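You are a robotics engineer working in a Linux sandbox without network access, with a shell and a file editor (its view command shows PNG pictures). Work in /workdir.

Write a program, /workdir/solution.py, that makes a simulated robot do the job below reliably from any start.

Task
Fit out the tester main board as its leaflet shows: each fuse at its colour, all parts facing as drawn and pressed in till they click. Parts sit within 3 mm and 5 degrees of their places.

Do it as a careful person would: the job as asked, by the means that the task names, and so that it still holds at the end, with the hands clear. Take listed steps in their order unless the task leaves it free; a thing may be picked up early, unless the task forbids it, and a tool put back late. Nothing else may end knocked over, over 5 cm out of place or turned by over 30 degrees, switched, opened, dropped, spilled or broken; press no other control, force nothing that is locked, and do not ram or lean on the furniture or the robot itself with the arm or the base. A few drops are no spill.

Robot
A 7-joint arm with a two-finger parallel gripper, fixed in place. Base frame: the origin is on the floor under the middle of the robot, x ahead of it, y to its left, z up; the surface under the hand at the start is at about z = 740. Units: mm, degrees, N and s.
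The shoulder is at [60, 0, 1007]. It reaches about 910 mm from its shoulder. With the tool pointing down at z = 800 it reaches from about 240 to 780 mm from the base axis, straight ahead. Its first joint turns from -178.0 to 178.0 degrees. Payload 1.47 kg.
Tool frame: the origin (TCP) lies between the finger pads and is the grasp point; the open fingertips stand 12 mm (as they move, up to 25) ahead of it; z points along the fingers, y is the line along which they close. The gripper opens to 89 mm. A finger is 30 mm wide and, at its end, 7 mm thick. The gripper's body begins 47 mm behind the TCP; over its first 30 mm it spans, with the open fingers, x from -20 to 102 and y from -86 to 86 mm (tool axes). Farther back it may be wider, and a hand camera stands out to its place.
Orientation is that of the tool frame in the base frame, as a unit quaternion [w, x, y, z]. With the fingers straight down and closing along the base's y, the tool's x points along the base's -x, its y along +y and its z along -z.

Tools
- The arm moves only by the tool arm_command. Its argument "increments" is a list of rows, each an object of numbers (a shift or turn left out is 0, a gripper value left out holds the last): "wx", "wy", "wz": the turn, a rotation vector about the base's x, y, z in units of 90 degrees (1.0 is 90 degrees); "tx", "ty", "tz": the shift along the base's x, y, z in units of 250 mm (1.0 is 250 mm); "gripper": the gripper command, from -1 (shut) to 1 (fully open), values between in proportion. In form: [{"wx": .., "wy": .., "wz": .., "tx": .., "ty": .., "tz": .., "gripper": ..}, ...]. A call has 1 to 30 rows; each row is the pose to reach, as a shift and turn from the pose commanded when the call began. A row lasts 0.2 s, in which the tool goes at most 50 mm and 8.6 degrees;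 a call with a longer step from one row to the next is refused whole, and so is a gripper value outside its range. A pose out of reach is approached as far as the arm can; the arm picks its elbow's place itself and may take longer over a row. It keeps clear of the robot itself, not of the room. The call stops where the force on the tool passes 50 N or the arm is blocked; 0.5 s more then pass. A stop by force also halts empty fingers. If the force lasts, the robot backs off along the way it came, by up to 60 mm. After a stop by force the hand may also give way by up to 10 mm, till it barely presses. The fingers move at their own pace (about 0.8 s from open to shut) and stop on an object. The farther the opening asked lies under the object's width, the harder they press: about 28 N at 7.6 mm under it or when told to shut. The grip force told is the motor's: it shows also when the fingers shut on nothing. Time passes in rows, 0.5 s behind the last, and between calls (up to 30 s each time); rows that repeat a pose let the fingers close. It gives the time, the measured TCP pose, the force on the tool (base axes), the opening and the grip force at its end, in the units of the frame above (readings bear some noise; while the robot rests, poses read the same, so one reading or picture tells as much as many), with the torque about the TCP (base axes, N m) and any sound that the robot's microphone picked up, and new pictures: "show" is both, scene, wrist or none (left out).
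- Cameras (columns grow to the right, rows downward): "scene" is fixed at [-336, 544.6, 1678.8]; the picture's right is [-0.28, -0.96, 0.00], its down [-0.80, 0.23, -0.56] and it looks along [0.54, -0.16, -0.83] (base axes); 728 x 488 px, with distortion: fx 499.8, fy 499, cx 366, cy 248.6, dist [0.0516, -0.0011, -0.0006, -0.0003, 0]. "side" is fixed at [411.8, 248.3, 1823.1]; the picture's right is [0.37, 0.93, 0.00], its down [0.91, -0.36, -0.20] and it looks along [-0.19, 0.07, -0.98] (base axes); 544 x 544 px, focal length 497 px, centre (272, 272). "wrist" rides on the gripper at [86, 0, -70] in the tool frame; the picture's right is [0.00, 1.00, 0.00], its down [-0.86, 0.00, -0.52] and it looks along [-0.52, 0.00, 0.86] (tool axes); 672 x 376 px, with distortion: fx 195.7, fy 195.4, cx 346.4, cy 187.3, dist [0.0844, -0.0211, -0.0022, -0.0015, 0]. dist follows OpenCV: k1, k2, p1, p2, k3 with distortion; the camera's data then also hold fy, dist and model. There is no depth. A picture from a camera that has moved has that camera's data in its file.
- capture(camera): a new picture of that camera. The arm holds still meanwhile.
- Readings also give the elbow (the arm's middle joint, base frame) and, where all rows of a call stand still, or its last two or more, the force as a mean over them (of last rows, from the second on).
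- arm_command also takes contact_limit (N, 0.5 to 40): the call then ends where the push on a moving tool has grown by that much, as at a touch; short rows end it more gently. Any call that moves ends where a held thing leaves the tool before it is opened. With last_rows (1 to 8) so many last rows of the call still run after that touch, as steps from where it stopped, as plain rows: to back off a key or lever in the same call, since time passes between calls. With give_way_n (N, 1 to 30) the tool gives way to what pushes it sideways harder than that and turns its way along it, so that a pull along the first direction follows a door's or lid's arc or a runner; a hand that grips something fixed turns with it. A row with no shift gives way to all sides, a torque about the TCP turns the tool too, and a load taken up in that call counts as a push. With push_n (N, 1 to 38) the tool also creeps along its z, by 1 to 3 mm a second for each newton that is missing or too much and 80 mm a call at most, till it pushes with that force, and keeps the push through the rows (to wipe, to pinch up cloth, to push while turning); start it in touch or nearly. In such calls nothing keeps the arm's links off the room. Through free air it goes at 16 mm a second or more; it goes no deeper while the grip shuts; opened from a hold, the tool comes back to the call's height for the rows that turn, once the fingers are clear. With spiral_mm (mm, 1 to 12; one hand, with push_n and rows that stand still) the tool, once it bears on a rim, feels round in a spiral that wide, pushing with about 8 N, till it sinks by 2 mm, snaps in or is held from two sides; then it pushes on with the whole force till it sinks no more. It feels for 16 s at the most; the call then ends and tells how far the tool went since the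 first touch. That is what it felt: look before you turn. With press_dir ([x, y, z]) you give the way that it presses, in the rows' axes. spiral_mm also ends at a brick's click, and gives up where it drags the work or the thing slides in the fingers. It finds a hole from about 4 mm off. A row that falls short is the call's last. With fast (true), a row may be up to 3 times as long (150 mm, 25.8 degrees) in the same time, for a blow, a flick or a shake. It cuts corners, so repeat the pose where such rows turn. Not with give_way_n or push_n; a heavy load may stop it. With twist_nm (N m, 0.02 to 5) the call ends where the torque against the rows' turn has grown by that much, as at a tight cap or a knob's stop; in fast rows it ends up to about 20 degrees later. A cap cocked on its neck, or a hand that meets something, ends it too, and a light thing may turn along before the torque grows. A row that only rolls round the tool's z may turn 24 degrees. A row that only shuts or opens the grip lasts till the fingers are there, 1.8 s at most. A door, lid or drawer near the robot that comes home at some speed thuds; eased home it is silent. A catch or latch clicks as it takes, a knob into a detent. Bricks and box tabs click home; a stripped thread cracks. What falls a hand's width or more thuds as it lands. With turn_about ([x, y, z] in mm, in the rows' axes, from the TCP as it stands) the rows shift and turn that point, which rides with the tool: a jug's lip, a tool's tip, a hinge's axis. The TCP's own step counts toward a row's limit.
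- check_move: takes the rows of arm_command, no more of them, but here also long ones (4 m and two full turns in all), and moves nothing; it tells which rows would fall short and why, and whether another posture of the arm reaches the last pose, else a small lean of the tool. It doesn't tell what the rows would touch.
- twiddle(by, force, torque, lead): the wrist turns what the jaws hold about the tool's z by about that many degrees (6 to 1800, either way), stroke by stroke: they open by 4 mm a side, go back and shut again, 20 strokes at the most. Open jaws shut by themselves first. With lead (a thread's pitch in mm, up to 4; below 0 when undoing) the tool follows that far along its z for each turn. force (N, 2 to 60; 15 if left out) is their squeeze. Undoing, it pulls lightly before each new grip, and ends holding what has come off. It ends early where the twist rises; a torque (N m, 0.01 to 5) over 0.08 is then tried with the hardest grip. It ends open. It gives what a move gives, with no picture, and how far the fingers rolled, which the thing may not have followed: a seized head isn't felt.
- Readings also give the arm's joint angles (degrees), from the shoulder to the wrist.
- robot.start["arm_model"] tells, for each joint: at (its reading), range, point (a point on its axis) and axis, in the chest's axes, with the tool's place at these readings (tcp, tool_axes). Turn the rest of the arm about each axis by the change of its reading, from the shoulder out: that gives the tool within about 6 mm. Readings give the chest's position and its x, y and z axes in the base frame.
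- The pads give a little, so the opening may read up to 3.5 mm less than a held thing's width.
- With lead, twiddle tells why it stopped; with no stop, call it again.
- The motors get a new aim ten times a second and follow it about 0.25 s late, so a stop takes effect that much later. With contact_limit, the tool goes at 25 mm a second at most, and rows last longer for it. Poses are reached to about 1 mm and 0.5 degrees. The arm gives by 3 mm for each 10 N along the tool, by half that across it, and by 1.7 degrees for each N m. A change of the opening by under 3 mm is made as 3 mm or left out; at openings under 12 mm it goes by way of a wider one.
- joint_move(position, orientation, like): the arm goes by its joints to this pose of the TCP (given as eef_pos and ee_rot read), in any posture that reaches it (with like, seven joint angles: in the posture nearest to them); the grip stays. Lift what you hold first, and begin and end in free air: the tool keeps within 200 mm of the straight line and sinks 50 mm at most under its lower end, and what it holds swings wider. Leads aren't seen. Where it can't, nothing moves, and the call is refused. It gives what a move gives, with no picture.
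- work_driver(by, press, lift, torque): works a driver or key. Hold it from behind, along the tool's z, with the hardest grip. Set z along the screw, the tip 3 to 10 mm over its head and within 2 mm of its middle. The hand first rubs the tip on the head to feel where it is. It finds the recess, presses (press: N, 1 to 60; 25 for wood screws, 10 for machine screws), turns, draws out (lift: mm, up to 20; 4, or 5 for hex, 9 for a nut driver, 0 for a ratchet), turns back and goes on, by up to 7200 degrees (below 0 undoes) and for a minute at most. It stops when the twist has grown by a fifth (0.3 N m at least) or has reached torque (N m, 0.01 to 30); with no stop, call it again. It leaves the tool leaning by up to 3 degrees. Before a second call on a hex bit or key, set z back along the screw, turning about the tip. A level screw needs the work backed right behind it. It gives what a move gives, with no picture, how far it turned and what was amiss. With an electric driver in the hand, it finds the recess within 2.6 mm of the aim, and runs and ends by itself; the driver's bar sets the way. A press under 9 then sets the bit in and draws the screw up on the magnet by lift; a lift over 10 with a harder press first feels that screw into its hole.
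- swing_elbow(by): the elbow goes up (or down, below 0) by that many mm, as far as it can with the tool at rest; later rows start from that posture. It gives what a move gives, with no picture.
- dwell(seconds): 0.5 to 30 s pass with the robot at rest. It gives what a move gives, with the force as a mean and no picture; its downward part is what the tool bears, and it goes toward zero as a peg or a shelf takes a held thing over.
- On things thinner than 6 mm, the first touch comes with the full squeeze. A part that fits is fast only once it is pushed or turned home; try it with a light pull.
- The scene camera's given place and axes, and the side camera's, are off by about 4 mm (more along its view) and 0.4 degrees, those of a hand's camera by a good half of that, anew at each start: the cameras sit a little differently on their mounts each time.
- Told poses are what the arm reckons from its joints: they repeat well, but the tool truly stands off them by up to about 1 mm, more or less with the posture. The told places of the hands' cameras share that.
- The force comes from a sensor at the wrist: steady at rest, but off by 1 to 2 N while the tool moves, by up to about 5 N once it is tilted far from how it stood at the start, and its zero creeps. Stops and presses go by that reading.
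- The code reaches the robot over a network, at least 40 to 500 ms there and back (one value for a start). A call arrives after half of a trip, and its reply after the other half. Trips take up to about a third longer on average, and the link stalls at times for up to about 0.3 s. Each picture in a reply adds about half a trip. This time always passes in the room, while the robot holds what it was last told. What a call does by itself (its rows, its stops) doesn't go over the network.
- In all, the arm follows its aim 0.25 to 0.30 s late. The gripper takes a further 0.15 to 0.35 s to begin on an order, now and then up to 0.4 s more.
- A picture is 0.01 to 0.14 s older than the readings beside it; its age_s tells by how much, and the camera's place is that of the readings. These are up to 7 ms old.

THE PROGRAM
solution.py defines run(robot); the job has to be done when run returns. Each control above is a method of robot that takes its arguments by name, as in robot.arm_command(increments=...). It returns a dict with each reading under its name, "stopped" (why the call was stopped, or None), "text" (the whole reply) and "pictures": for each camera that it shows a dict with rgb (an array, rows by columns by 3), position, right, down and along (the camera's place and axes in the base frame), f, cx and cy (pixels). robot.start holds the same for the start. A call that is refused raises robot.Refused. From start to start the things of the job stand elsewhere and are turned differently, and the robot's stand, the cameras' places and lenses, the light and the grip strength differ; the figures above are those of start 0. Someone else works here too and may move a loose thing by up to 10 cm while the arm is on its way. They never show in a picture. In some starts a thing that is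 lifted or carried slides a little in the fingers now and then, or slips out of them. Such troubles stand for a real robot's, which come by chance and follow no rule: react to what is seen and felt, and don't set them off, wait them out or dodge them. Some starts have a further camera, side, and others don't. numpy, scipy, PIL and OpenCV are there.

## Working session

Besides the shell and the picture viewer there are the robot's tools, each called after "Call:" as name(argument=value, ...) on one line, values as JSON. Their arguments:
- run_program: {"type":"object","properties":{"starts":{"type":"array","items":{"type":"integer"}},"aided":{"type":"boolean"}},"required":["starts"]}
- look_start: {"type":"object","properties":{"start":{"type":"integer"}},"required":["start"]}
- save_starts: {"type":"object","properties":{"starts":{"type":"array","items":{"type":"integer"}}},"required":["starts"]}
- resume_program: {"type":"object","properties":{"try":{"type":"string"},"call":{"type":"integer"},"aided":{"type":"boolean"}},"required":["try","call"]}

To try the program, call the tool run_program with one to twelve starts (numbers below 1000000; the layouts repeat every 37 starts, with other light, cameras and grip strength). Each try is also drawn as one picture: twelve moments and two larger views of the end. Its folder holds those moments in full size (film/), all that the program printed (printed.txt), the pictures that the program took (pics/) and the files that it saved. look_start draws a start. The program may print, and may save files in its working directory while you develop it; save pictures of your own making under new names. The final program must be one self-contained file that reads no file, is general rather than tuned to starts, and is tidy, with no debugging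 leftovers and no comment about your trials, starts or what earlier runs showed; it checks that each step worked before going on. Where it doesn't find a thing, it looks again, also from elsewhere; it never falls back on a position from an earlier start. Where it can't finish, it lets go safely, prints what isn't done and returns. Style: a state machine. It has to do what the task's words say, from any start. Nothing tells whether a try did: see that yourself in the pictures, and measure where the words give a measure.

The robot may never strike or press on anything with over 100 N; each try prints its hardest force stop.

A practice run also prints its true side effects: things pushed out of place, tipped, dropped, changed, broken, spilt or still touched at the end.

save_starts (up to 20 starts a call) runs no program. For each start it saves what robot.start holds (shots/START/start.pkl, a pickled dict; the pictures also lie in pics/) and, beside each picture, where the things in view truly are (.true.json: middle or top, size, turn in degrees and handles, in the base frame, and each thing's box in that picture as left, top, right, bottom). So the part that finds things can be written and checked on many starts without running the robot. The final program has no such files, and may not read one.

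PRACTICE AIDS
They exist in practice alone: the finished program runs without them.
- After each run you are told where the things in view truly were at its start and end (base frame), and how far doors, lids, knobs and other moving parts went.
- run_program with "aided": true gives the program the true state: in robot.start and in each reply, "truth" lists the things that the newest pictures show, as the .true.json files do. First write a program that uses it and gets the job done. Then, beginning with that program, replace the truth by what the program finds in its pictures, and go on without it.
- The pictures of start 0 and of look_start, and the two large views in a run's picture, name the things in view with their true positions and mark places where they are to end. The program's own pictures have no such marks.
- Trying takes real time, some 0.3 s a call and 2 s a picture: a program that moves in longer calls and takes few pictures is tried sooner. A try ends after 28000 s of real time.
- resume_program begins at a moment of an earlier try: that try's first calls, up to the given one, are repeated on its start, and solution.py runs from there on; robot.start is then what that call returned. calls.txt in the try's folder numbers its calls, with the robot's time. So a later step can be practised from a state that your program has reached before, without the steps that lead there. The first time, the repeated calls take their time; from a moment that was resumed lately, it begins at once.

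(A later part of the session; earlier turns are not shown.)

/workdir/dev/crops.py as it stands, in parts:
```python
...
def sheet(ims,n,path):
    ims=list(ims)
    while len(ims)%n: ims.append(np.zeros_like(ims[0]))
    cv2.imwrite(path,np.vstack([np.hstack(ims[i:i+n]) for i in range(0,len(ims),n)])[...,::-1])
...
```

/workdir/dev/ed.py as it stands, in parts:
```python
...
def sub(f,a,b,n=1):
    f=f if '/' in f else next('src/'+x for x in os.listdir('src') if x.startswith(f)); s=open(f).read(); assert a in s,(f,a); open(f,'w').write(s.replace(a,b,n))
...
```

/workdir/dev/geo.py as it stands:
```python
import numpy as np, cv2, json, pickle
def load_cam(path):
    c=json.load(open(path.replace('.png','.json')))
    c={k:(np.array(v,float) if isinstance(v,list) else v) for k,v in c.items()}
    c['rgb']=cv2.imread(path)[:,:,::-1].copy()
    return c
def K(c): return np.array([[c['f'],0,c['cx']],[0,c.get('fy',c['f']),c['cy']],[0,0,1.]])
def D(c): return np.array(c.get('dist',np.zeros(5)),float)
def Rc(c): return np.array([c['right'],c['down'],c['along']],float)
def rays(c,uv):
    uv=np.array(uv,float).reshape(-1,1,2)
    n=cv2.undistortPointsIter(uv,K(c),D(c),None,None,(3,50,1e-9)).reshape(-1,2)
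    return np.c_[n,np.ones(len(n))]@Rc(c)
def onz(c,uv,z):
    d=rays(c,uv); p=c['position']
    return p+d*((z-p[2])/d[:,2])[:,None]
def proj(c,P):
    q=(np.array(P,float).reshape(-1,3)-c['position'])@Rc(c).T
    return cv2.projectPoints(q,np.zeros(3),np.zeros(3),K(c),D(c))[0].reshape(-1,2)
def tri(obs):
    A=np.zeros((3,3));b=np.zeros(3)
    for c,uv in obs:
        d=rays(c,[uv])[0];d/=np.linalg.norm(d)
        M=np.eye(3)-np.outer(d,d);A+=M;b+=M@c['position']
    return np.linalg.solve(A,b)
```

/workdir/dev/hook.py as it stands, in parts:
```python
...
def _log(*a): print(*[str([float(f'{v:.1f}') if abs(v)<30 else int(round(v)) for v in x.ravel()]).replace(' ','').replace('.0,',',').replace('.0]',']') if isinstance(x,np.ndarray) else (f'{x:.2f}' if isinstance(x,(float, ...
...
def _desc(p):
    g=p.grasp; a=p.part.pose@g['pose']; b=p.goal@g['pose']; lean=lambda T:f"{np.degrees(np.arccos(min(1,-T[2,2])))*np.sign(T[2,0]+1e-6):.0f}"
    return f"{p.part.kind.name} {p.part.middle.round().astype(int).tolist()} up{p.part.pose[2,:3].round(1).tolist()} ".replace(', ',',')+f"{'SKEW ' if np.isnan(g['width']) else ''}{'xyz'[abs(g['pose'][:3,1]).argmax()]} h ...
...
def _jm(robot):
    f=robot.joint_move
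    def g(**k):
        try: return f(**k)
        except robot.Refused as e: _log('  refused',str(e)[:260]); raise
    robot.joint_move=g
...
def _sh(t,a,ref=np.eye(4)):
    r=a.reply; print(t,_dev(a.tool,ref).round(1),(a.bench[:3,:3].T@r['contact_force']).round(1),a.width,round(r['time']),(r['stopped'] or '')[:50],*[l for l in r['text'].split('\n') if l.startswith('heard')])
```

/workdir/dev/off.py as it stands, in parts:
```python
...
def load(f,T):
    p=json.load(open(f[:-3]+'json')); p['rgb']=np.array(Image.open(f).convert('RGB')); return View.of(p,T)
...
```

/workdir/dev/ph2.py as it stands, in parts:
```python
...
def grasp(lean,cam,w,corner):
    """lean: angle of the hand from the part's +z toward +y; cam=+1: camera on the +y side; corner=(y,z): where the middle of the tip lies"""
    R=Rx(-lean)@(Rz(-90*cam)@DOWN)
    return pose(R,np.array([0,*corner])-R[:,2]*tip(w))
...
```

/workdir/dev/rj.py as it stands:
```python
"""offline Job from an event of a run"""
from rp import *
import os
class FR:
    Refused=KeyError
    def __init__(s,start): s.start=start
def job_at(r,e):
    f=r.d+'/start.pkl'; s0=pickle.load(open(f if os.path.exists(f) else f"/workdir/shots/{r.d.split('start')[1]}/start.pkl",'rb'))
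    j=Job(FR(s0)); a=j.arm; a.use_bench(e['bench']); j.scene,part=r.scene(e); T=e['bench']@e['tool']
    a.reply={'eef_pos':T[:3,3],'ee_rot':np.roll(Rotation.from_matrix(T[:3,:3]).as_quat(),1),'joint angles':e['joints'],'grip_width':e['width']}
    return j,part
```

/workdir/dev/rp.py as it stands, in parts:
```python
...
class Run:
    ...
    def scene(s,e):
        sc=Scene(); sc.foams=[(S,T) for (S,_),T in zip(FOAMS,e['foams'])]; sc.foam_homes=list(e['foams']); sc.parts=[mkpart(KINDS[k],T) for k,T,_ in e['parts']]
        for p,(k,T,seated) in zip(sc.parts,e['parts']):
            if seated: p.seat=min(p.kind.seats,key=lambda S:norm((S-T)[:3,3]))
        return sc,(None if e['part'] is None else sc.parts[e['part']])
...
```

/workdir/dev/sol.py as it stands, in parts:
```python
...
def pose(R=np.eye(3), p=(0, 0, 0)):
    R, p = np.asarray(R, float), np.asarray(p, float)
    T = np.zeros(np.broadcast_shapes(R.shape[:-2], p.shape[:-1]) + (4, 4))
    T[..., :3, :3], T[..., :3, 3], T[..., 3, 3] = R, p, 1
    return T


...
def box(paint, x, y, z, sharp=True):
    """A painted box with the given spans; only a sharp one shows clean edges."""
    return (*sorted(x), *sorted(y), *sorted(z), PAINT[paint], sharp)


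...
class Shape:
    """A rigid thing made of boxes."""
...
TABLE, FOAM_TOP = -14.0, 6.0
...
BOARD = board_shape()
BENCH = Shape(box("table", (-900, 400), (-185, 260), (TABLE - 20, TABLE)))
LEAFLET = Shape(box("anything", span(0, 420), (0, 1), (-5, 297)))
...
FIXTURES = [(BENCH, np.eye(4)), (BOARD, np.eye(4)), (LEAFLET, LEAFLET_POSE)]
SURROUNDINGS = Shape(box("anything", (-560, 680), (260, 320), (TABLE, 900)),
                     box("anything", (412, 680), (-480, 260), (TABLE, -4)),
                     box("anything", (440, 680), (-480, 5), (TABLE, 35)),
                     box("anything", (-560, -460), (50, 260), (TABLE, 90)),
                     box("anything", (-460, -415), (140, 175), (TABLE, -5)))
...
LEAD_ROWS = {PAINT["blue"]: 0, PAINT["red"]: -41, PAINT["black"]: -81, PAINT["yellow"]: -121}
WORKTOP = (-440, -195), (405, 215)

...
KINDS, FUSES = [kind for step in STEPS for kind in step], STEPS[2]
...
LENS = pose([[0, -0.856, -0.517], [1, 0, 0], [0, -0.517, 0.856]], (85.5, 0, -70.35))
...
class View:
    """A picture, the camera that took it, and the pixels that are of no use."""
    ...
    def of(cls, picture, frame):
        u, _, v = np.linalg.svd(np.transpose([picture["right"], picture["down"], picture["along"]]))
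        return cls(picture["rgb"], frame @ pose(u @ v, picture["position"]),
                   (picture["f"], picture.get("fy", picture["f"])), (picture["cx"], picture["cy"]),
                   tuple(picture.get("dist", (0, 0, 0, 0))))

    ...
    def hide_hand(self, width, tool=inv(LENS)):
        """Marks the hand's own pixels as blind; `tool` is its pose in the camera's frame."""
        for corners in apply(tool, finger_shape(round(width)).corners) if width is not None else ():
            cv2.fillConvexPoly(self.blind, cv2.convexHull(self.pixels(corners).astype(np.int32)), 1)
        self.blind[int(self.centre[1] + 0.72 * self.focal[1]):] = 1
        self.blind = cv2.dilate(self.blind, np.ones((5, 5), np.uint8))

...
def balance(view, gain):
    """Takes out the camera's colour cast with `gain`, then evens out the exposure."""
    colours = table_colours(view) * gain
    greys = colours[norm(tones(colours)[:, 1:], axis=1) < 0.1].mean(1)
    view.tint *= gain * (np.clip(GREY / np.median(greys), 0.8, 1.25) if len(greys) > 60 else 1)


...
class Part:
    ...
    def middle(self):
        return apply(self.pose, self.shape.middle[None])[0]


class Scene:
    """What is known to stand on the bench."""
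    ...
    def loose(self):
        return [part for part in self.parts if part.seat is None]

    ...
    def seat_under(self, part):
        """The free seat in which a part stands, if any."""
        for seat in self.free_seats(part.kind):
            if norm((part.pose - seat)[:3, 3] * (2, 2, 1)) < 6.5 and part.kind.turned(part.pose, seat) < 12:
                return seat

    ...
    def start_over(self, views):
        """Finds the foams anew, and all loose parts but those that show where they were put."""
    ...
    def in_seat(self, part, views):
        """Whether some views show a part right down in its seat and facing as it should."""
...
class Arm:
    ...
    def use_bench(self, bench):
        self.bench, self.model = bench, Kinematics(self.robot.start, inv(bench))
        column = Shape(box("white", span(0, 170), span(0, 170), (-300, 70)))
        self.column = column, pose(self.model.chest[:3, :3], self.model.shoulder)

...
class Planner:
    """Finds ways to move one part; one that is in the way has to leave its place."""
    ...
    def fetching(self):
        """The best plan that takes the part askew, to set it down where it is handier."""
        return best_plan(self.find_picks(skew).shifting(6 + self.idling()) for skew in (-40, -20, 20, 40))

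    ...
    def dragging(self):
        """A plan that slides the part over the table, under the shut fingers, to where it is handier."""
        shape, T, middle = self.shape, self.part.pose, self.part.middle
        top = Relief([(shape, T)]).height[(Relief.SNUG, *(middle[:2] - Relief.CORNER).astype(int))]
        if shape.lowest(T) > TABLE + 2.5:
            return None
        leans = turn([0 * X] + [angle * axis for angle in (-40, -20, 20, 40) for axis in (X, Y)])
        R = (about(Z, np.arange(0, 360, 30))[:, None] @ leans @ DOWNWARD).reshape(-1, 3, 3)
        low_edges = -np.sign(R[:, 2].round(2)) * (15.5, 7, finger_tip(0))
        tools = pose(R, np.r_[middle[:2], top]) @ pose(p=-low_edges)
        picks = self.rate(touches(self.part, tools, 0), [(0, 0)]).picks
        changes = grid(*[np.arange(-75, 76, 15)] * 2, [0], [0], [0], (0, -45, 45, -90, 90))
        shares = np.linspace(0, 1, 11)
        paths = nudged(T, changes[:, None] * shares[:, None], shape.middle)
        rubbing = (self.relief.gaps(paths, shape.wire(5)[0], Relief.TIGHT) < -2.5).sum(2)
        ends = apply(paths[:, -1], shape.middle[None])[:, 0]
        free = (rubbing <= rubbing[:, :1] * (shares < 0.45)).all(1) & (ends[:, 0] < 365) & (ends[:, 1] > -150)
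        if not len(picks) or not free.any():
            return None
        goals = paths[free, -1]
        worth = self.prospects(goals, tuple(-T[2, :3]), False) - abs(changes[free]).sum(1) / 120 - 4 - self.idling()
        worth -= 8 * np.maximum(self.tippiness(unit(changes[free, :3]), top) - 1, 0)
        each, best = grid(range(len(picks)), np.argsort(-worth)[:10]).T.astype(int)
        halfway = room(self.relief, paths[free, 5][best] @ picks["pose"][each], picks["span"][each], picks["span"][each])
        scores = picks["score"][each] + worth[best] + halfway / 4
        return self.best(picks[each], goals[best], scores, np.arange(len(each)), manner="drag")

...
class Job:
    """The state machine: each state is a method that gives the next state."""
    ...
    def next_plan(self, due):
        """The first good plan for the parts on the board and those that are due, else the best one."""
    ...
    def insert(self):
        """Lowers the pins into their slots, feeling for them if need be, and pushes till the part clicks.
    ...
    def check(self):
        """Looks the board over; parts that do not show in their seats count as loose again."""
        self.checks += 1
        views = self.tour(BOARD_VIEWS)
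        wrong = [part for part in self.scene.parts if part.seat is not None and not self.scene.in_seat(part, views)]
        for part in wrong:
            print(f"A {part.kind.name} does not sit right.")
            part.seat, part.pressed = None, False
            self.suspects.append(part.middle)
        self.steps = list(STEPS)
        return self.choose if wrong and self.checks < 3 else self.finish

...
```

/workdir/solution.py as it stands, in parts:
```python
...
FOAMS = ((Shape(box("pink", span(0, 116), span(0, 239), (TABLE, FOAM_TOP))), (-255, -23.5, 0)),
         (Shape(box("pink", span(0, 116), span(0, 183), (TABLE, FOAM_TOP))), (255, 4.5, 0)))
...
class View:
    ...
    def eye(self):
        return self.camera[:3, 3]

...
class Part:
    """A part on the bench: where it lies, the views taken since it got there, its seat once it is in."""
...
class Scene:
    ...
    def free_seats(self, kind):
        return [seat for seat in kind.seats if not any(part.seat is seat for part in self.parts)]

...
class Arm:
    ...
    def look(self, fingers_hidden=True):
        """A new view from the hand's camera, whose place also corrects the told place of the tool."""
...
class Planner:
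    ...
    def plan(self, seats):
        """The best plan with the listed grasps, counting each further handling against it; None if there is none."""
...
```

```bash
cd /workdir/dev && cat > t165.py <<'E'
from rj import *
import sol
B,m,gain=pickle.load(open('/tmp/c160.pkl','rb'))
d='/workdir/runs/057_start160'
def view(n):
    f=f'{d}/pics/{n}_wrist.png'
    p=json.load(open(f[:-3]+'json')); p['rgb']=np.array(Image.open(f).convert('RGB'))
    v=View.of(p,inv(B)); v.camera=v.camera@m; v.hide_hand(88.8,inv(LENS@m)); balance(v,gain); return v
fs=sorted(int(f.split('/')[-1].split('_')[0]) for f in glob.glob(d+'/pics/*_wrist.png'))
lo,hi=map(int,sys.argv[1:3])
V=[view(n) for n in fs if lo<=n<=hi]
sc=Scene(); sc.start_over(V)
for p in sc.parts:
    if p.kind is KINDS[0] or p.middle[0]>150: print(p.kind.name,p.middle.round(),p.pose[2,:3].round(2),round(p.fit.quality,2),round(p.fit.lead))
    s=sc.seat_under(p)
    if s is not None: p.seat=s
s0=pickle.load(open('/workdir/shots/12/start.pkl','rb'))
for wall in (260,290,295):
    sol.SURROUNDINGS=Shape(box("anything", (-560, 680), (wall, 320), (TABLE, 900)),
                     box("anything", (412, 680), (-480, wall), (TABLE, -4)),
                     box("anything", (440, 680), (-480, 5), (TABLE, 35)),
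                     box("anything", (-560, -460), (50, wall), (TABLE, 90)),
                     box("anything", (-460, -415), (140, 175), (TABLE, -5)))
    j=Job(FR(s0)); j.arm.use_bench(B); j.scene=sc
    due=[p for p in sc.loose() if p.kind is KINDS[0]]
    for p in sc.parts: p.moves=2
    for p in due:
      for nm,pl in (('all',j.next_plan(due)),('drag',Planner(j.arm,sc,p).dragging()),('fetch',Planner(j.arm,sc,p).fetching())):
        print(wall,nm,pl and (pl.part.kind.name,pl.manner,round(float(pl.score),1),pl.goal[:3,3].round(),(pl.part.pose@pl.grasp['pose']).round(2)[:3,2],round(float(pl.grasp['hold'])),round(float(pl.grasp['width']),1)))
E
(python3 t165.py 359 452 > /tmp/o1 &  python3 t165.py 456 544 > /tmp/o2; wait); cat /tmp/o1 /tmp/o2
```

```text
terminal block [356. -12.  -7.] [0. 1. 0.] 4.42 702
terminal block [376.  72.  -7.] [ 0.  1. -0.] 4.21 670
terminal block [321. 140.  -7.] [0. 1. 0.] 4.08 505
load module [242. 196.  -2.] [-0.    1.   -0.02] 2.92 713
load module [ 4. 58. 17.] [-0.  0.  1.] 2.75 1285
load module [-52.  58.  16.] [ 0. -0.  1.] 2.8 1294
load module [-108.   58.   16.] [0. 0. 1.] 2.94 1244
260 all ('load module', 'drag', -16.7, array([284., 189.,  -2.]), array([-0.56,  0.32, -0.77]), 0, 0.0)
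260 drag ('load module', 'drag', -16.7, array([284., 189.,  -2.]), array([-0.56,  0.32, -0.77]), 0, 0.0)
260 fetch None
290 all ('load module', 'drag', -16.4, array([284., 189.,  -2.]), array([-0.64, -0.  , -0.77]), 0, 0.0)
290 drag ('load module', 'drag', -16.4, array([284., 189.,  -2.]), array([-0.64, -0.  , -0.77]), 0, 0.0)
290 fetch None
295 all ('load module', 'pick', -16.0, array([ 346., -123.,   -2.]), array([-0.26, -0.11, -0.96]), 10, nan)
295 drag ('load module', 'drag', -16.4, array([284., 189.,  -2.]), array([-0.64, -0.  , -0.77]), 0, 0.0)
295 fetch ('load module', 'pick', -16.0, array([ 346., -123.,   -2.]), array([-0.26, -0.11, -0.96]), 10, nan)
terminal block [376.  72.  -7.] [ 0.  1. -0.] 4.34 747
terminal block [356. -12.  -7.] [-0.  1.  0.] 4.28 714
terminal block [321. 140.  -7.] [0. 1. 0.] 4.07 582
load module [242. 196.  -2.] [-0.    1.   -0.02] 2.89 585
load module [ 4. 58. 17.] [-0.  0.  1.] 2.79 1089
load module [-52.  58.  16.] [0. 0. 1.] 2.89 1345
load module [-108.   58.   16.] [0. 0. 1.] 2.69 1191
260 all ('load module', 'drag', -16.7, array([284., 190.,  -2.]), array([-0.56,  0.32, -0.77]), 0, 0.0)
260 drag ('load module', 'drag', -16.7, array([284., 190.,  -2.]), array([-0.56,  0.32, -0.77]), 0, 0.0)
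260 fetch None
290 all ('load module', 'drag', -16.4, array([284., 190.,  -2.]), array([-0.64, -0.  , -0.77]), 0, 0.0)
290 drag ('load module', 'drag', -16.4, array([284., 190.,  -2.]), array([-0.64, -0.  , -0.77]), 0, 0.0)
290 fetch None
295 all ('load module', 'pick', -16.0, array([ 346., -123.,   -2.]), array([-0.26, -0.11, -0.96]), 10, nan)
295 drag ('load module', 'drag', -16.4, array([284., 190.,  -2.]), array([-0.64, -0.  , -0.77]), 0, 0.0)
295 fetch ('load module', 'pick', -16.0, array([ 346., -123.,   -2.]), array([-0.26, -0.11, -0.96]), 10, nan)
```

```bash
cd /workdir && cp solution.py /tmp/solution_057.py && cp -r src /tmp/src_057 && cat dev/hook.py | head -90; cat dev/build.py dev/ed.py; sed -n 104,126p src/40*.py; sed -n 164,257p src/40*.py
```

```text
# ================= DEV HOOK
import pickle as _pk, time as _tm, traceback as _tb
_L=open('log.txt','a',buffering=1); _E=[]; _n=[0]
def _log(*a): print(*[str([float(f'{v:.1f}') if abs(v)<30 else int(round(v)) for v in x.ravel()]).replace(' ','').replace('.0,',',').replace('.0]',']') if isinstance(x,np.ndarray) else (f'{x:.2f}' if isinstance(x,(float,np.floating)) else x) for x in a],file=_L)
def _dev(A,B): return np.r_[(A-B)[:3,3],rotvec(A[:3,:3]@B[:3,:3].T)]
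def _desc(p):
    g=p.grasp; a=p.part.pose@g['pose']; b=p.goal@g['pose']; lean=lambda T:f"{np.degrees(np.arccos(min(1,-T[2,2])))*np.sign(T[2,0]+1e-6):.0f}"
    return f"{p.part.kind.name} {p.part.middle.round().astype(int).tolist()} up{p.part.pose[2,:3].round(1).tolist()} ".replace(', ',',')+f"{'SKEW ' if np.isnan(g['width']) else ''}{'xyz'[abs(g['pose'][:3,1]).argmax()]} h{g['hold']:.0f} +{g['opening']-g['span']} {lean(a)}>{lean(b)} s{p.score:.1f} "+(p.manner.upper()+' ')*(p.manner!='pick')+(f'IN {p.seat[0,3]:.0f}' if p.seat is not None else f"park{p.goal[:2,3].round().astype(int).tolist()} up{p.goal[2,:3].round().astype(int).tolist()}".replace(' ',''))
def _snap(tag,**k):
    j=_J[0]; _E.append(dict(tag=tag,n=_n[0],parts=[(KINDS.index(p.kind),p.pose.copy(),p.seat is not None) for p in j.scene.parts],foams=[T for _,T in j.scene.foams],bench=j.arm.bench,mount=j.arm.mount,gain=j.arm.gain,tool=j.arm.tool,joints=j.arm.joints,width=j.arm.width,
        part=j.scene.parts.index(j.plan.part) if j.plan and j.plan.part in j.scene.parts else None,grasp=j.plan and j.plan.grasp.copy(),goal=j.plan and j.plan.goal,**k)); _pk.dump(_E[-1],_P); _P.flush()
_P=open('events.pkl','ab'); _J=[]
def _wrap(o,name,after=None,before=None):
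    f=getattr(o,name) if not isinstance(o,dict) else o[name]
    def g(*a,**k):
        pre=before(*a,**k) if before else None
        t=_tm.process_time(); r=f(*a,**k)
        if after: after(r,pre,_tm.process_time()-t,*a,**k)
        return r
    g.__name__=name
    o.__setitem__(name,g) if isinstance(o,dict) else setattr(o,name,g)
def _looked(v,pre,t,arm,**k): _n[0]+=1; v.n=_n[0]; _snap('look',camera=v.camera,hidden=k.get('fingers_hidden',True))
_wrap(Arm,'look',_looked); _wrap(Job,'__init__',before=lambda j,r:_J.append(j))
_wrap(Job,'next_plan',lambda p,pre,t,j,due:(_log(f"[{j.arm.reply['time']:.0f}s] PLAN",p and _desc(p),f'cpu{t:.0f}',*( ['q',p.part.fit.quality,'l',int(p.part.fit.lead)] if p and not p.part.moves else [])),_snap('plan')))
def _parts(ps):
    for p in ps: _log('   ',p.kind.name,p.middle,p.pose[2,:3],'q',p.fit.quality,'l',int(p.fit.lead))
_wrap(Scene,'start_over',lambda r,pre,t,s,v:(_log('SURVEY',len(v),'parts',len(s.parts),f'cpu{t:.0f}','missing',[k.name for k in KINDS if s.missing(k)],'mount',_dev(_J[0].arm.mount,np.eye(4))),_snap('survey')))
def _rev(r,pre,t,s,v,pt):
    _log('  EXAMINE',pt,[x.n for x in v],f'cpu{t:.0f}','dropped',[(p.kind.name,p.middle.round().tolist(),round(p.fit.quality,1)) for p in pre if p not in s.parts])
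    for p in s.parts:
        if p not in pre or pre[p] is not p.pose: _log('   ','new' if p not in pre else _dev(p.pose,pre[p]),p.kind.name,p.middle,p.pose[2,:3],'q',p.fit.quality,'l',int(p.fit.lead))
    _snap('revise',point=pt)
_wrap(Scene,'revise',_rev,lambda s,v,pt:{p:p.pose for p in s.parts})
_F=[]; _wrap(Fit,'__init__',lambda r,pre,t,f,*a,**k:(_F.append(f),_F.__delitem__(slice(0,-8))))
_wrap(Scene,'confirm',lambda r,pre,t,s,p,v:_log('  confirm',v.n,r,_dev(p.pose,pre)[[0,1,5]],'q',np.array([f.quality for f in _F[-2:]]),'a',int(_F[-1].area)),lambda s,p,v:p.pose)
def _inh(f,pre,t,kind,v,bodies,exp,moves):
    T=_J[0].arm.tool; _log('  inhand',v.n,_dev(inv(T)@f.pose@pose(p=kind.shape.middle),inv(T)@exp@pose(p=kind.shape.middle)),'c',f.colours,'e',f.edges,'a',int(f.area),'w',_J[0].arm.width,np.array([(x.score-_F[-1].score*0)/kind.shape.typical_area for x in _F])); _snap('inhand',expected=exp,fit=f.pose)
_wrap(globals(),'fit_in_hand',_inh,lambda *a:_F.clear())
def _ease(r,pre,t,a,goal,force,*k):
    if r>1.5 and not (force==3 and 2.5<r<5.5): _log('  ease left',r,(a.tool-goal)[:3,3],'F',np.array(a.reply['contact_force']),(a.reply['stopped'] or '')[:45])
_wrap(Arm,'ease_to',_ease)
def _push(r,pre,t,a,*x):
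    j=_J[0]; ins=j.holding; home=j.offset@j.plan.goal@j.plan.grasp['pose'] if ins else pose(a.tool[:3,:3],j.plan.seat[:3,3]+(j.plan.part.shape.bounds[1,2]+finger_tip(0))*Z)
    if x and x[1] in (6,13) and a.tool[2,3]<x[0] and a.clicks==pre[2]: return
    _log(('  push' if ins else '  PRESS') if x else '  SPIRAL',a.clicks>pre[2],x[1] if x else '','from',(pre[0]-home)[:3,3],'to',_dev(a.tool,home),f"{a.reply['time']-pre[1]:.0f}s",'Fmax',max(_N,key=lambda f:f[2])-x[2] if x and _N else '',(a.reply['stopped'] or '')[17:50])
_N=[]; _wrap(Arm,'nudge',lambda r,pre,t,a,s:_N.append(a.force))
for _m in ('push_down','feel_in'): _wrap(Arm,_m,_push,lambda a,*x:(a.tool,a.reply['time'],a.clicks,_N.clear()))
_wrap(Planner,'slide_out',lambda r,*x:r[:2].any() and _log('  slide',r))
def _cmd(r,pre,t,a,*x,**k):
    s=a.reply['stopped']; h=[l for l in a.reply['text'].split('\n') if l.startswith('heard')]
    if 'push_n' not in k and (h and h!=['heard: snap'] or s and 'as much as was asked' not in s): _log('  !!',s and s[:100],h,a.tool[:3,3],'w',a.width,'F',np.array(a.reply['contact_force']),a.joints.round())
_wrap(Arm,'command',_cmd)
def _sw(r,pre,t,a,g,q):
    if r and a.reply['time']-pre[0]>3.5+abs(a.joints-pre[1]).max()/40: _log('  detour?',a.reply['time']-pre[0],pre[1].round(),a.joints.round())
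    if not r or abs(a.joints-q).max()>15 or 'heard' in a.reply['text']: _log('  swing',r,q.round(),a.joints.round(),[l for l in a.reply['text'].split('\n') if l.startswith('heard')])
_wrap(Arm,'swing_to',_sw,lambda a,g,q:(a.reply['time'],a.joints))
_wrap(Trouble,'__init__',before=lambda e,m:_log('  TROUBLE',m,_J[0].arm.tool[:3,3],'w',_J[0].arm.width,(_J[0].arm.reply.get('stopped') or '')[:90],_J[0].arm.joints.round()))
def _car(j):
    p=j.plan
    if getattr(j,'_seen',None) is not p and _E[-1]['tag']!='plan' and not any(e['tag']=='plan' for e in _E[-2:]): _log('  replan','BACK' if p is j.way_back else _desc(p))
    if not np.isnan(p.grasp['width']) and abs(j.arm.width-p.grasp['width'])>1.2: _log('  width',j.arm.width,p.grasp['width'])
_wrap(Job,'carry',before=_car)
_wrap(Planner,'sidesteps',lambda r,*x:_Q.__setitem__(0,r))
_wrap(Job,'lift',lambda r,pre,t,j:j.arm.reply['time']-pre>6 and _log('  LIFT',j.arm.reply['time']-pre,_Q[0]),lambda j:j.arm.reply['time'])
_Q=[0]
_wrap(Job,'lift',lambda r,pre,t,j:(abs(j.arm.width-pre)>1.5) and _log('  WIDTH',j.arm.width,pre),lambda j:float(j.plan.grasp['width']))
_wrap(Scene,'in_seat',lambda r,pre,t,s,p,v:_log('  seat',r,p.kind.name,_dev(_F[-3].pose,p.pose),'q',_F[-3].quality,'rev',_F[-2].score/_F[-3].score,'up',_F[-1].score/_F[-3].score,(_F[-1].pose-p.pose)[2,3]))
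def _wt(r,pre,t,a,s):
    _W.append(1)
    if len(_W)%12==1: _log('  wait',a.reply['time'],a.tool[:3,3],'F',a.force-_J[0].idle_force,'w',a.width)
_W=[]; _wrap(Arm,'wait',_wt)
for _m in ('hang','pull','put_aside'): _wrap(Job,_m,lambda r,pre,t,j,m=_m:_log(' ',m.upper(),'done',j.arm.reply['time']-pre),lambda j,m=_m:(_log(' ',m.upper()),j.arm.reply['time'])[1])
_wrap(Scene,'stray_pink',lambda r,pre,t,s,v:_log('  pink',v.n,int(r),_J[0].arm.tool[:3,3],_J[0].arm.reply['time']))
def _jm(robot):
    f=robot.joint_move
    def g(**k):
        try: return f(**k)
        except robot.Refused as e: _log('  refused',str(e)[:260]); raise
    robot.joint_move=g
_run=run
def run(robot):
    try: _jm(robot)
    except Exception: pass
    try: _run(robot)
    except Exception: _log(_tb.format_exc()); raise
    finally: _log('END',_J[0].arm.reply['time'],'pictures',_n[0],'cpu',_tm.process_time(),'troubles',_J[0].troubles)
def _restore(robot,run,n,shot=None):
    """a Job in the state of look n of an earlier run"""
import glob,sys,os
os.chdir('/workdir')
s=''.join(open(f).read() for f in sorted(glob.glob('src/*.py'))).rstrip()+'\n'
open('dev/sol.py','w').write(s)
if '-f' in sys.argv: open('solution.py','w').write(s)
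if '-d' in sys.argv: open('solution.py','w').write(s+open('dev/hook.py').read()+(sys.argv[-1] if sys.argv[-1]!='-d' else '')+'\n')
import os; os.chdir('/workdir')
def sub(f,a,b,n=1):
    f=f if '/' in f else next('src/'+x for x in os.listdir('src') if x.startswith(f)); s=open(f).read(); assert a in s,(f,a); open(f,'w').write(s.replace(a,b,n))
def block(f,start,end,new):
    f=f if '/' in f else next('src/'+x for x in os.listdir('src') if x.startswith(f)); s=open(f).read(); a=s.index(start); b=s.index(end,a+1) if end else len(s); open(f,'w').write(s[:a]+new+s[b:])
class Trouble(Exception):
    """A step did not go as planned."""


class Arm:
    """The robot, commanded in the bench frame."""
    HOVER, CRUISE = 48, 95

    def __init__(self, robot):
        self.robot, self.reply = robot, robot.start
        self.mount, self.gain, self.bias, self.load = np.eye(4), None, np.zeros(3), np.zeros((0, 3))
        self.refused, self.clicks = np.zeros((0, 7)), 0
        self.use_bench(np.eye(4))

    def use_bench(self, bench):
        self.bench, self.model = bench, Kinematics(self.robot.start, inv(bench))
        column = Shape(box("white", span(0, 170), span(0, 170), (-300, 70)))
        self.column = column, pose(self.model.chest[:3, :3], self.model.shoulder)

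    def relief(self, bodies):
        """All that the arm has to keep clear of, given the bodies on the bench."""
        return Relief(bodies + [(SURROUNDINGS, np.eye(4)), self.column])

        self.clicks += any("snap" in line or "click" in line for line in heard)
        if len(self.load) and self.width < 4:
            self.load = self.load[:0]
            raise Trouble("the part slipped out of the fingers")
        return reply["stopped"]

    def command(self, rows, **options):
        return self.note(self.robot.arm_command(increments=rows, **options))

    def wait(self, seconds):
        self.note(self.robot.dwell(seconds=seconds))

    def grip(self, opening):
        self.command([{"gripper": float(np.clip(opening / 44.4 - 1, -1, 1))}])

    def line(self, goal, step=35, **options):
        """Moves straight; gives the reason if the robot stopped on the way."""
        shift = self.bench[:3, :3] @ (goal - self.tool)[:3, 3]
        spin = self.bench[:3, :3] @ rotvec(goal[:3, :3] @ self.tool[:3, :3].T)
        count = int(min(max(norm(shift) / step, norm(spin) / 8), 29)) + 1
        rows = np.outer(np.arange(1, count + 1) / count, np.r_[shift / 250, spin / 90]).tolist()
        return self.command([dict(zip(("tx", "ty", "tz", "wx", "wy", "wz"), row)) for row in rows], **options)

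    def ease_to(self, goal, force, way=None):
        """Comes down on a pose, along the fingers' way out unless told another, till it touches with a force.

        Gives the distance that is left.
        """
        entry = backed(goal) if way is None else pose(p=12 * way) @ goal
        if entry[2, 3] > self.tool[2, 3] - 3 or not self.line(entry, contact_limit=force + 2):
            self.line(goal, 6, contact_limit=force)
        return norm((goal - self.tool)[:3, 3])

    def nudge(self, shift):
        """Shifts the place that the motors aim at, and rests there to feel the force."""
        return self.command([dict(zip(("tx", "ty", "tz"), (self.bench[:3, :3] @ shift / 250).tolist()))] * 3)

    def push_down(self, floor, force, zero):
        """Pushes down till it clicks, gets below a height or takes a force, then eases off.

        The arm yields askew under load, which would jam the pins; so each step also gives way sideways.
        """
        clicks, aim, felt = self.clicks, self.tool[:3, 3], self.force - zero
        for _ in range(25):
            if self.clicks > clicks or self.tool[2, 3] < floor or felt[2] > force:
                break
            step = np.r_[np.clip(felt[:2] / 4, -1.5, 1.5), -2.2]
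            if self.nudge(step):
                return
            aim, felt = aim + step, self.force - zero
        if felt[2] > 4:
            self.nudge(self.tool[:3, 3] - aim)

    def feel_in(self):
        """Feels round for the slots under what is held, till it sinks into them."""
        self.command([{"tz": 0.0}] * 4, push_n=9, spiral_mm=2.5, press_dir=[0, 0, -1])

    def at(self, goal, tolerance=2.5):
        return norm((goal - self.tool)[:3, 3]) < tolerance and angle_between(goal, self.tool) < tolerance

    def inward(self, point):
        """The level direction from a point toward the shoulder."""
        return unit((self.model.shoulder - point) * (1, 1, 0))

    def over(self, T, relief):
        """The lowest pose straight over T that is well clear of everything."""
        lowest = apply(T, self.outline)[:, 2].min()
        return lifted(T, max(0, self.HOVER - lowest, 12 - relief.gap(T, self.outline, Relief.WIDE)))

    def aloft(self, T, posture, relief):
        """A pose over T that the arm can swing to and from, and its posture.

        It is as near to cruising height as the arm gets, and more upright where the wrist
        would be straight or the elbow folded.
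        """
        lean = rotvec(swing(T[:3, 2], -Z))
        angles, shares = grid(np.minimum((0, 15, 30, 50), norm(lean)), np.linspace(1, 0, 5)).T
        tools = pose(turn(np.outer(angles, lean) / (norm(lean) + 1e-6)) @ T[:3, :3], T[:3, 3])
        tools = lifted(tools, shares * np.maximum(0, self.CRUISE - apply(tools, self.outline)[..., 2].min(1)))
        q, reached = self.model.solve(tools, np.tile(posture, (len(tools), 1)), 12, False)
        cost = np.maximum(25 - abs(q[:, 5]), 0) + np.maximum(q[:, 3] - 150, 0) + angles / 3 - 60 * shares
        cost[~reached | (angles > 0) & ((shares < 0.4) | (relief.gap(tools, self.outline, Relief.WIDE) < 8))] = np.inf
        return (tools[cost.argmin()], q[cost.argmin()]) if cost.min() < np.inf else (T, posture)

    def rise(self, relief):
        """Lifts the hand straight up and on aloft; tells whether it is then clear of everything."""
        clear = self.over(self.tool, relief)
        top = self.aloft(clear, self.joints, relief)[0]
        legs = (clear, top) if angle_between(clear, top) > 1 else (top,)
        stopped = any(self.line(goal, 20) for goal in legs if not self.at(goal, 4))
        if not stopped and self.tool[2, 3] < clear[2, 3] - 6:
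            self.line(pose(p=30 * self.inward(clear[:3, 3])) @ clear, 6, contact_limit=7)
        return self.tool[2, 3] > clear[2, 3] - 6
```

Call:
save_starts(starts=[160])

```text
shots/160: start.pkl, pics/000_scene.true.json, pics/000_wrist.true.json, pics/000_side.true.json
```

```bash
cd /workdir && sed -n 89,120p dev/hook.py; python3 - <<'E'
import sys; sys.path.insert(0,'/workdir/dev')
from ed import *
sub('22','box("anything", (-560, 680), (260, 320), (TABLE, 900))','box("anything", (-560, 680), (WALL, 320), (TABLE, 900))')
sub('22','(412, 680), (-480, 260)','(412, 680), (-480, WALL)')
sub('22','(-560, -460), (50, 260)','(-560, -460), (50, WALL)')
sub('22','BENCH = Shape(box("table", (-900, 400), (-185, 260)','WALL = 295\nBENCH = Shape(box("table", (-900, 400), (-185, WALL)')
sub('22','WORKTOP = (-440, -195), (405, 215)','WORKTOP = (-440, -195), (405, 265)')
sub('50','''        worth -= 8 * np.maximum(self.tippiness''','''        worth -= 4 * sum(norm((former - T)[:3, 3]) < 10 for former in self.part.places)
        worth -= 8 * np.maximum(self.tippiness''')
sub('50','''under the shut fingers, to where it is handier."""''','''under the shut fingers, to where it is handier.

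        It counts for less where the part has stayed put before.
        """''')
sub('60','''their seats count as loose again."""''','''their seats count as loose again.

        Any part that is still loose gets another go.
        """''')
sub('60','''        wrong = [part for part in self.scene.parts if part.seat is not None and not self.scene.in_seat(part, views)]
''','''        wrong = [part for part in self.scene.parts if part.seat is not None and not self.scene.in_seat(part, views)]
''')
sub('60','return self.choose if wrong and self.checks < 3 else self.finish','return self.choose if any(map(self.scene.free_seats, KINDS)) and self.checks < 3 else self.finish')
E
python3 dev/build.py; cd dev; cat > t166.py <<'E'
from rj import *
B,m,gain=pickle.load(open('/tmp/c160.pkl','rb'))
d='/workdir/runs/057_start160'
def view(n):
    f=f'{d}/pics/{n}_wrist.png'
    p=json.load(open(f[:-3]+'json')); p['rgb']=np.array(Image.open(f).convert('RGB'))
    v=View.of(p,inv(B)); v.camera=v.camera@m; v.hide_hand(88.8,inv(LENS@m)); balance(v,gain); return v
fs=sorted(int(f.split('/')[-1].split('_')[0]) for f in glob.glob(d+'/pics/*_wrist.png'))
t=time.time()
V=[view(n) for n in fs if 359<=n<=452]
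sc=Scene(); sc.start_over(V); print(len(sc.parts),time.time()-t)
for p in sc.parts:
    s=sc.seat_under(p)
    if s is not None: p.seat=s
pickle.dump((B,m,gain,[T for _,T in sc.foams],[(KINDS.index(p.kind),p.pose,p.seat is not None) for p in sc.parts]),open('/workdir/dev/s160.pkl','wb'))
s0=pickle.load(open('/workdir/shots/160/start.pkl','rb'))
j=Job(FR(s0)); j.arm.use_bench(B); j.scene=sc
due=[p for p in sc.loose() if p.kind is KINDS[0]]
for p in due:
  for nm,pl in (('all',j.next_plan(due)),('drag',Planner(j.arm,sc,p).dragging()),('fetch',Planner(j.arm,sc,p).fetching())):
    print(nm,pl and (pl.part.kind.name,pl.manner,round(float(pl.score),1),pl.goal[:3,3].round(),(pl.part.pose@pl.grasp['pose']).round(2)[:3,2],round(float(pl.grasp['hold'])),round(float(pl.grasp['width']),1),pl.pick_posture.round()))
E
python3 t166.py
```

```text
def _restore(robot,run,n,shot=None):
    """a Job in the state of look n of an earlier run"""
    import glob,os
    d=glob.glob(f'/workdir/runs/{run}')[0]; f=open(d+'/events.pkl','rb')
    while True:
        e=_pk.load(f)
        if e['tag']=='look' and e['n']==n: break
    s0=_pk.load(open(d+'/start.pkl' if os.path.exists(d+'/start.pkl') else f"/workdir/shots/{run.split('start')[1]}/start.pkl",'rb'))
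    for k in ('arm_model','chest axes','chest position'): robot.start[k]=s0[k]
    j=Job(robot); a=j.arm; a.use_bench(e['bench']); a.mount,a.gain=e['mount'],e['gain']; j.surveys=1
    j.scene.foams=[(S,T) for (S,_),T in zip(FOAMS,e['foams'])]; j.scene.foam_homes=list(e['foams'])
    for k,T,seated in e['parts']:
        p=Part(KINDS[k],type('F',(),dict(pose=T,quality=4,lead=999,score=9))(),[]); p.examined=True; j.scene.parts.append(p)
        if seated: p.seat=min(p.kind.seats,key=lambda S:norm((S-T)[:3,3]))
    a.look(); j.e=e; j.part=None if e['part'] is None else j.scene.parts[e['part']]
    return j
_wrap(Job,'__init__',lambda r,pre,t,j,robot:_pk.dump({k:v for k,v in robot.start.items() if k!='pictures'},open('start.pkl','wb')))
def _sh(t,a,ref=np.eye(4)):
    r=a.reply; print(t,_dev(a.tool,ref).round(1),(a.bench[:3,:3].T@r['contact_force']).round(1),a.width,round(r['time']),(r['stopped'] or '')[:50],*[l for l in r['text'].split('\n') if l.startswith('heard')])
17 16.909422636032104
all ('load module', 'pick', -8.0, array([ 346., -123.,   -2.]), array([-0.26, -0.11, -0.96]), 10, nan, array([-15.,  43.,   2.,  89.,  13.,  59.,  46.]))
drag ('load module', 'drag', -8.4, array([284., 189.,  -2.]), array([-0.64, -0.  , -0.77]), 0, 0.0, array([-25.,  44.,   5.,  88.,  36.,  69.,  50.]))
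fetch ('load module', 'pick', -8.0, array([ 346., -123.,   -2.]), array([-0.26, -0.11, -0.96]), 10, nan, array([-15.,  43.,   2.,  89.,  13.,  59.,  46.]))
```

```bash
cd /workdir && cat > /tmp/tail.py <<'E'
def run(robot):
    _jm(robot)
    B,m,gain,foams,parts=_pk.load(open('/workdir/dev/s160.pkl','rb')); s0=_pk.load(open('/workdir/shots/160/start.pkl','rb'))
    for k in ('arm_model','chest axes','chest position'): robot.start[k]=s0[k]
    j=Job(robot); a=j.arm; a.use_bench(B); a.mount,a.gain=m,gain; j.surveys=1; j.surveyed=True
    j.scene.foams=[(S,T) for (S,_),T in zip(FOAMS,foams)]; j.scene.foam_homes=list(foams)
    for k,T,seated in parts:
        p=Part(KINDS[k],type('F',(),dict(pose=T,quality=4,lead=999,score=9))(),[]); p.examined=True; j.scene.parts.append(p)
        if seated: p.seat=min(p.kind.seats,key=lambda S:norm((S-T)[:3,3]))
    a.look(); t0=a.reply['time']
    p=[p for p in j.scene.loose() if p.kind is KINDS[0]][0]
    j.plan=Planner(a,j.scene,p).dragging(); _log('forced',_desc(j.plan))
    f=a.command; on=[0]
    def g(rows,**k):
        r=f(rows,**k)
        if on[0]: _sh('cmd',a,p.pose@j.plan.grasp['pose'] if on[0]==1 else np.eye(4)); a.look(fingers_hidden=False)
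        return r
    a.command=g
    state=j.approach
    while state and a.reply['time']<t0+170 and j.scene.free_seats(KINDS[0]):
        on[0]=int(state.__name__=='drag')
        try: state=state()
        except (Trouble,robot.Refused) as e: print(state.__name__,e); state=j.recover
        print(round(a.reply['time']),state and state.__name__)
E
python3 dev/build.py -d "$(cat /tmp/tail.py)"; python3 -m py_compile solution.py
```

```text
(no output)
```

Call:
resume_program(try="057_start160", call=263)

```text
start 160: the program ran to its end; ended at 598 s after 144 calls; force stops 0; side effects: none; picture: runs/059_start160/film.png
truly, at the start (base frame, mm): load module middle [350.0, -2.0, 754.0], turned 161.0 degrees; load module middle [303.0, -172.0, 754.0], turned -177.0 degrees; load module middle [270.0, 35.0, 754.0], turned -11.0 degrees; load module middle [584.0, -163.0, 754.0], turned 157.0 degrees; blue relay middle [467.0, 513.0, 751.0], turned -144.0 degrees; blue relay middle [391.0, 524.0, 751.0], turned -155.0 degrees; blue relay middle [588.0, 516.0, 751.0], turned -101.0 degrees; blue relay middle [286.0, 210.0, 751.0], turned 12.0 degrees; green blade fuse middle [383.0, 393.0, 765.0], turned -90.0 degrees; red blade fuse middle [420.0, 457.0, 765.0], turned -90.0 degrees; yellow blade fuse middle [306.0, 277.0, 744.0], turned -154.0 degrees; orange blade fuse middle [360.0, 514.0, 744.0], turned -54.0 degrees; green terminal block middle [596.0, -81.0, 747.0], turned -65.0 degrees; green terminal block middle [507.0, -206.0, 747.0], turned -38.0 degrees; green terminal block middle [355.0, 135.0, 761.0], turned -77.0 degrees; green terminal block middle [423.0, -186.0, 747.0], turned 2.0 degrees
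truly, at the end (base frame, mm): load module middle [493.0, 278.0, 770.0], turned -90.0 degrees; load module middle [492.0, 222.0, 770.0], turned -89.0 degrees; load module middle [493.0, 166.0, 771.0], turned -90.0 degrees; load module middle [641.0, -73.0, 752.0], turned 51.0 degrees; blue relay middle [467.0, 513.0, 751.0], turned -144.0 degrees; blue relay middle [391.0, 524.0, 751.0], turned -155.0 degrees; blue relay middle [588.0, 516.0, 751.0], turned -101.0 degrees; blue relay middle [286.0, 210.0, 751.0], turned 12.0 degrees; green blade fuse middle [383.0, 393.0, 765.0], turned -90.0 degrees; red blade fuse middle [420.0, 457.0, 765.0], turned -90.0 degrees; yellow blade fuse middle [306.0, 277.0, 744.0], turned -154.0 degrees; orange blade fuse middle [360.0, 514.0, 744.0], turned -54.0 degrees; green terminal block middle [575.0, -151.0, 747.0], turned 0.0 degrees; green terminal block middle [507.0, -206.0, 747.0], turned -38.0 degrees; green terminal block middle [300.0, 531.0, 747.0], turned -30.0 degrees; green terminal block middle [423.0, -186.0, 747.0], turned 2.0 degrees
418 choose
418 examine
examine stopped while lifting
425 recover
427 choose
427 examine
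440 choose
440 approach
446 choose
446 examine
examine stopped while lifting
452 recover
454 choose
454 examine
examine stopped while lifting
459 recover
461 choose
461 examine
examine stopped while lifting
466 recover
468 choose
468 examine
481 choose
481 approach
488 drag
cmd [ 0.2 -0.2  6.7  0.   0.1 -0.1] [-1.   0.2 -0.3] 0.0 496 
cmd [ 0.4  0.6 -1.   0.   0.1 -0.2] [-0.6  0.5  0.3] 0.0 498 stopped in row 3: the force on the tool changed by
cmd [ 0.1 -0.2 -1.5  0.   0.1 -0.1] [-0.7  0.2  2.5] 0.0 500 
cmd [45.8  0.4 -2.   0.   0.1 -0.2] [-0.6  0.2 -0.3] 0.0 503 
cmd [-0.3  0.6 28.6  0.   0.1 -0.2] [-0.6  0.2 -0.1] 0.0 505 
505 choose
505 examine
examine stopped while lifting
512 recover
515 choose
515 examine
examine stopped while lifting
520 recover
522 choose
522 examine
examine stopped while lifting
527 recover
529 choose
529 examine
550 choose
550 approach
556 choose
556 approach
557 choose
557 approach
563 drag
cmd [-32.3   9.4   8.4 -13.6   8.3  -6.5] [-0.7  0.1 -0. ] 0.0 572 
cmd [-32.6   9.7  -0.  -13.6   8.2  -6.4] [-0.9  0.4  0.3] 0.0 574 stopped in row 2: the force on the tool changed by
cmd [-32.8   9.1   0.2 -13.6   8.2  -6.4] [-1.   0.2  2.2] 0.0 575 
cmd [ 12.    9.8  -1.  -13.8   8.4  -6.4] [-1.   0.4 -0.4] 0.0 578 
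cmd [ 11.9   9.5  29.5 -13.8   8.4  -6.4] [-0.5  0.2 -0.4] 0.0 580 
580 choose
580 examine
598 choose
```

```bash
cd /workdir; cat runs/059_start160/log.txt | cut -c1-230; python3 - <<'E'
import sys; sys.path.insert(0,'/workdir/dev')
from PIL import Image
import numpy as np,glob
from crops import sheet
fs=sorted(glob.glob('/workdir/runs/059_start160/pics/*_wrist.png'),key=lambda f:int(f.split('/')[-1].split('_')[0]))
print([f.split('/')[-1][:3] for f in fs])
sheet([np.array(Image.open(f).convert('RGB'))[120:330,240:460] for f in fs[-28:]],7,'/tmp/a.png')
E
```

```text
forced load module [242,196,-2] up[-0.0,1.0,-0.0] z h0 +0 -40>-40 s-8.4 DRAG park[284,189]up[0,1,0]
  confirm 2 True [-1.4,6,-10.6] q [0.8,2.2] a 488
  TROUBLE stopped while lifting [246,195,414] w 88.70  [-27,48,11,22,35,120,87]
  EXAMINE [246,195,0] [3, 4, 5] cpu1 dropped []
    [-5.6,5.3,-0,0,-0,1.7] load module [236,206,-2.2] [-0,1,-0] q 2.50 l 472
[440s] PLAN load module [236,206,-2] up[-0.0,1.0,-0.0] z h0 +0 -40>-40 s-10.4 DRAG park[277,201]up[0,1,0] cpu1 q 2.50 l 472
  confirm 6 False [0,0,-0] q [1.7,2.2] a 740
  TROUBLE stopped while lifting [240,206,403] w 88.70  [-26,49,10,22,35,119,86]
  TROUBLE stopped while lifting [239,200,420] w 88.70  [-28,46,18,24,30,117,88]
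  TROUBLE stopped while lifting [237,196,428] w 88.70  [-30,46,25,24,24,118,90]
  EXAMINE [237,196,0] [7, 8, 9] cpu1 dropped []
    [0.1,-0,0.7,-1.6,0.7,0.4] load module [236,206,-1.8] [-0,1,-0.1] q 2.51 l 362
[481s] PLAN load module [236,206,-2] up[-0.0,1.0,-0.1] z h0 +0 -40>-40 s-10.4 DRAG park[277,201]up[0,1,0] cpu1 q 2.51 l 362
  confirm 10 False [0,0,-0] q [2.5,1.8] a 707
  TROUBLE stopped while lifting [285,204,371] w 88.70  [-29,52,8,21,34,120,81]
  TROUBLE stopped while lifting [283,200,380] w 88.70  [-31,50,18,24,27,118,83]
  TROUBLE stopped while lifting [281,197,389] w 88.70  [-33,50,27,23,20,118,85]
  EXAMINE [281,197,0] [16, 17, 18] cpu1 dropped [('load module', [278.0, 207.0, -2.0], np.float64(-2.2))]
    new load module [239,206,-1.9] [0,1,-0.1] q 2.89 l 781
[550s] PLAN load module [239,206,-2] up[0.0,1.0,-0.1] SKEW x h11 +8 -19>-17 s-12.4 park[346,-123]up[0,1,0] cpu1
[556s] PLAN load module [239,206,-2] up[0.0,1.0,-0.1] SKEW x h10 +8 -11>-9 s-15.3 park[346,-123]up[0,1,0] cpu1
[557s] PLAN load module [239,206,-2] up[0.0,1.0,-0.1] z h0 +0 -40>-40 s-17.3 DRAG park[280,201]up[0,1,0] cpu1
  confirm 19 False [0,0,0] q [2.8,2] a 822
  EXAMINE [283,206,-3.3] [25, 26, 27] cpu1 dropped []
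    [-42,0.3,0.8,1.7,-1.9,-3.9] load module [242,206,-2.2] [0,1,-0] q 2.20 l 342
['304', '310', '321', '325', '328', '331', '356', '361', '364', '368', '370', '372', '374', '377', '379', '408', '413', '418', '428', '430', '432', '434', '436', '438', '443', '450', '454']
```

View /tmp/a.png

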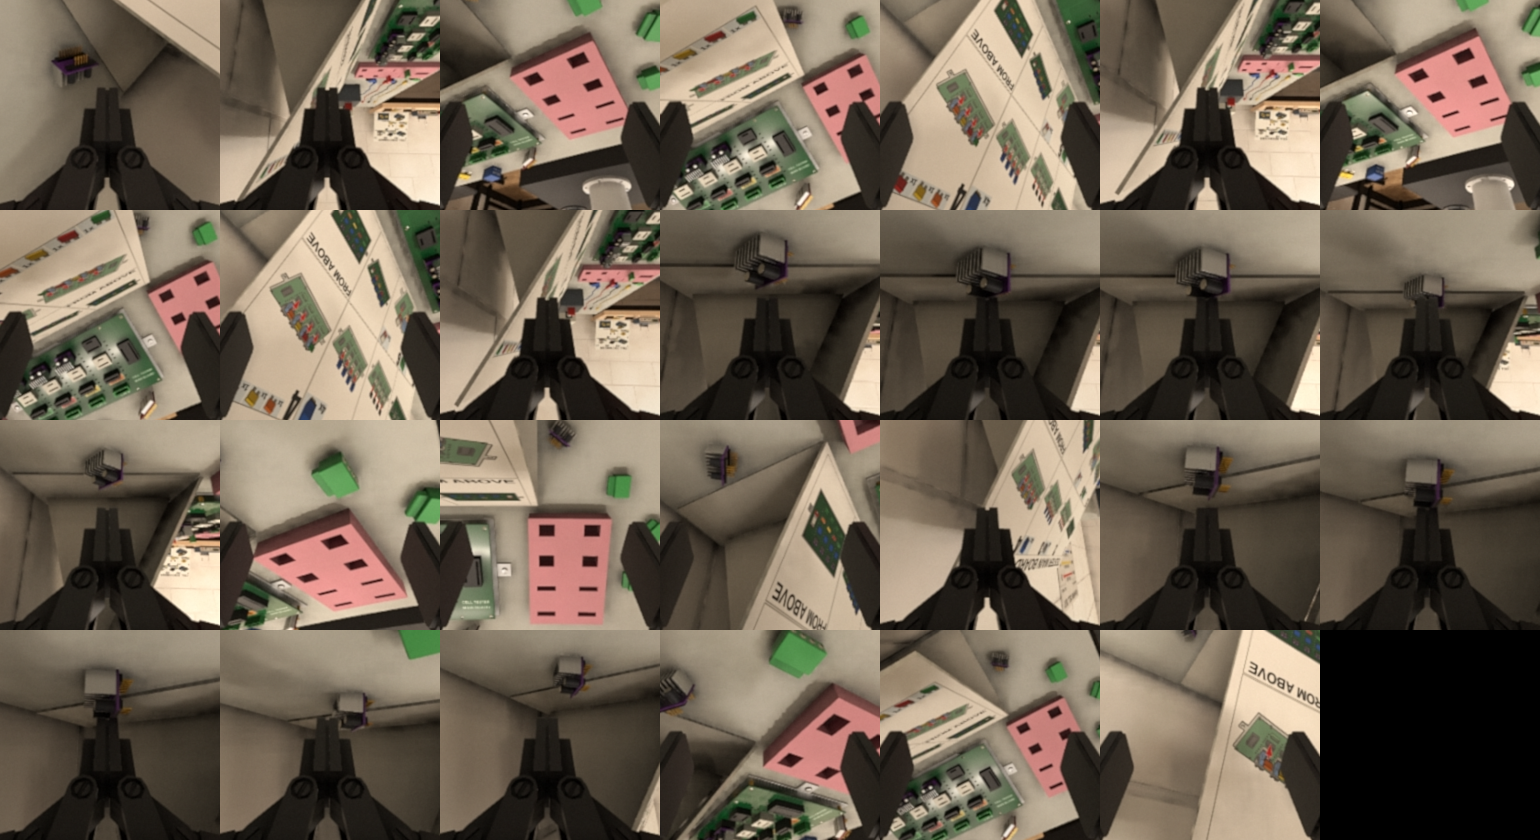

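```bash
cd /workdir && cp /tmp/src_057/*.py src/ && python3 dev/build.py -f && cmp solution.py runs/057_start160/solution.py && echo same
```

```text
same
```

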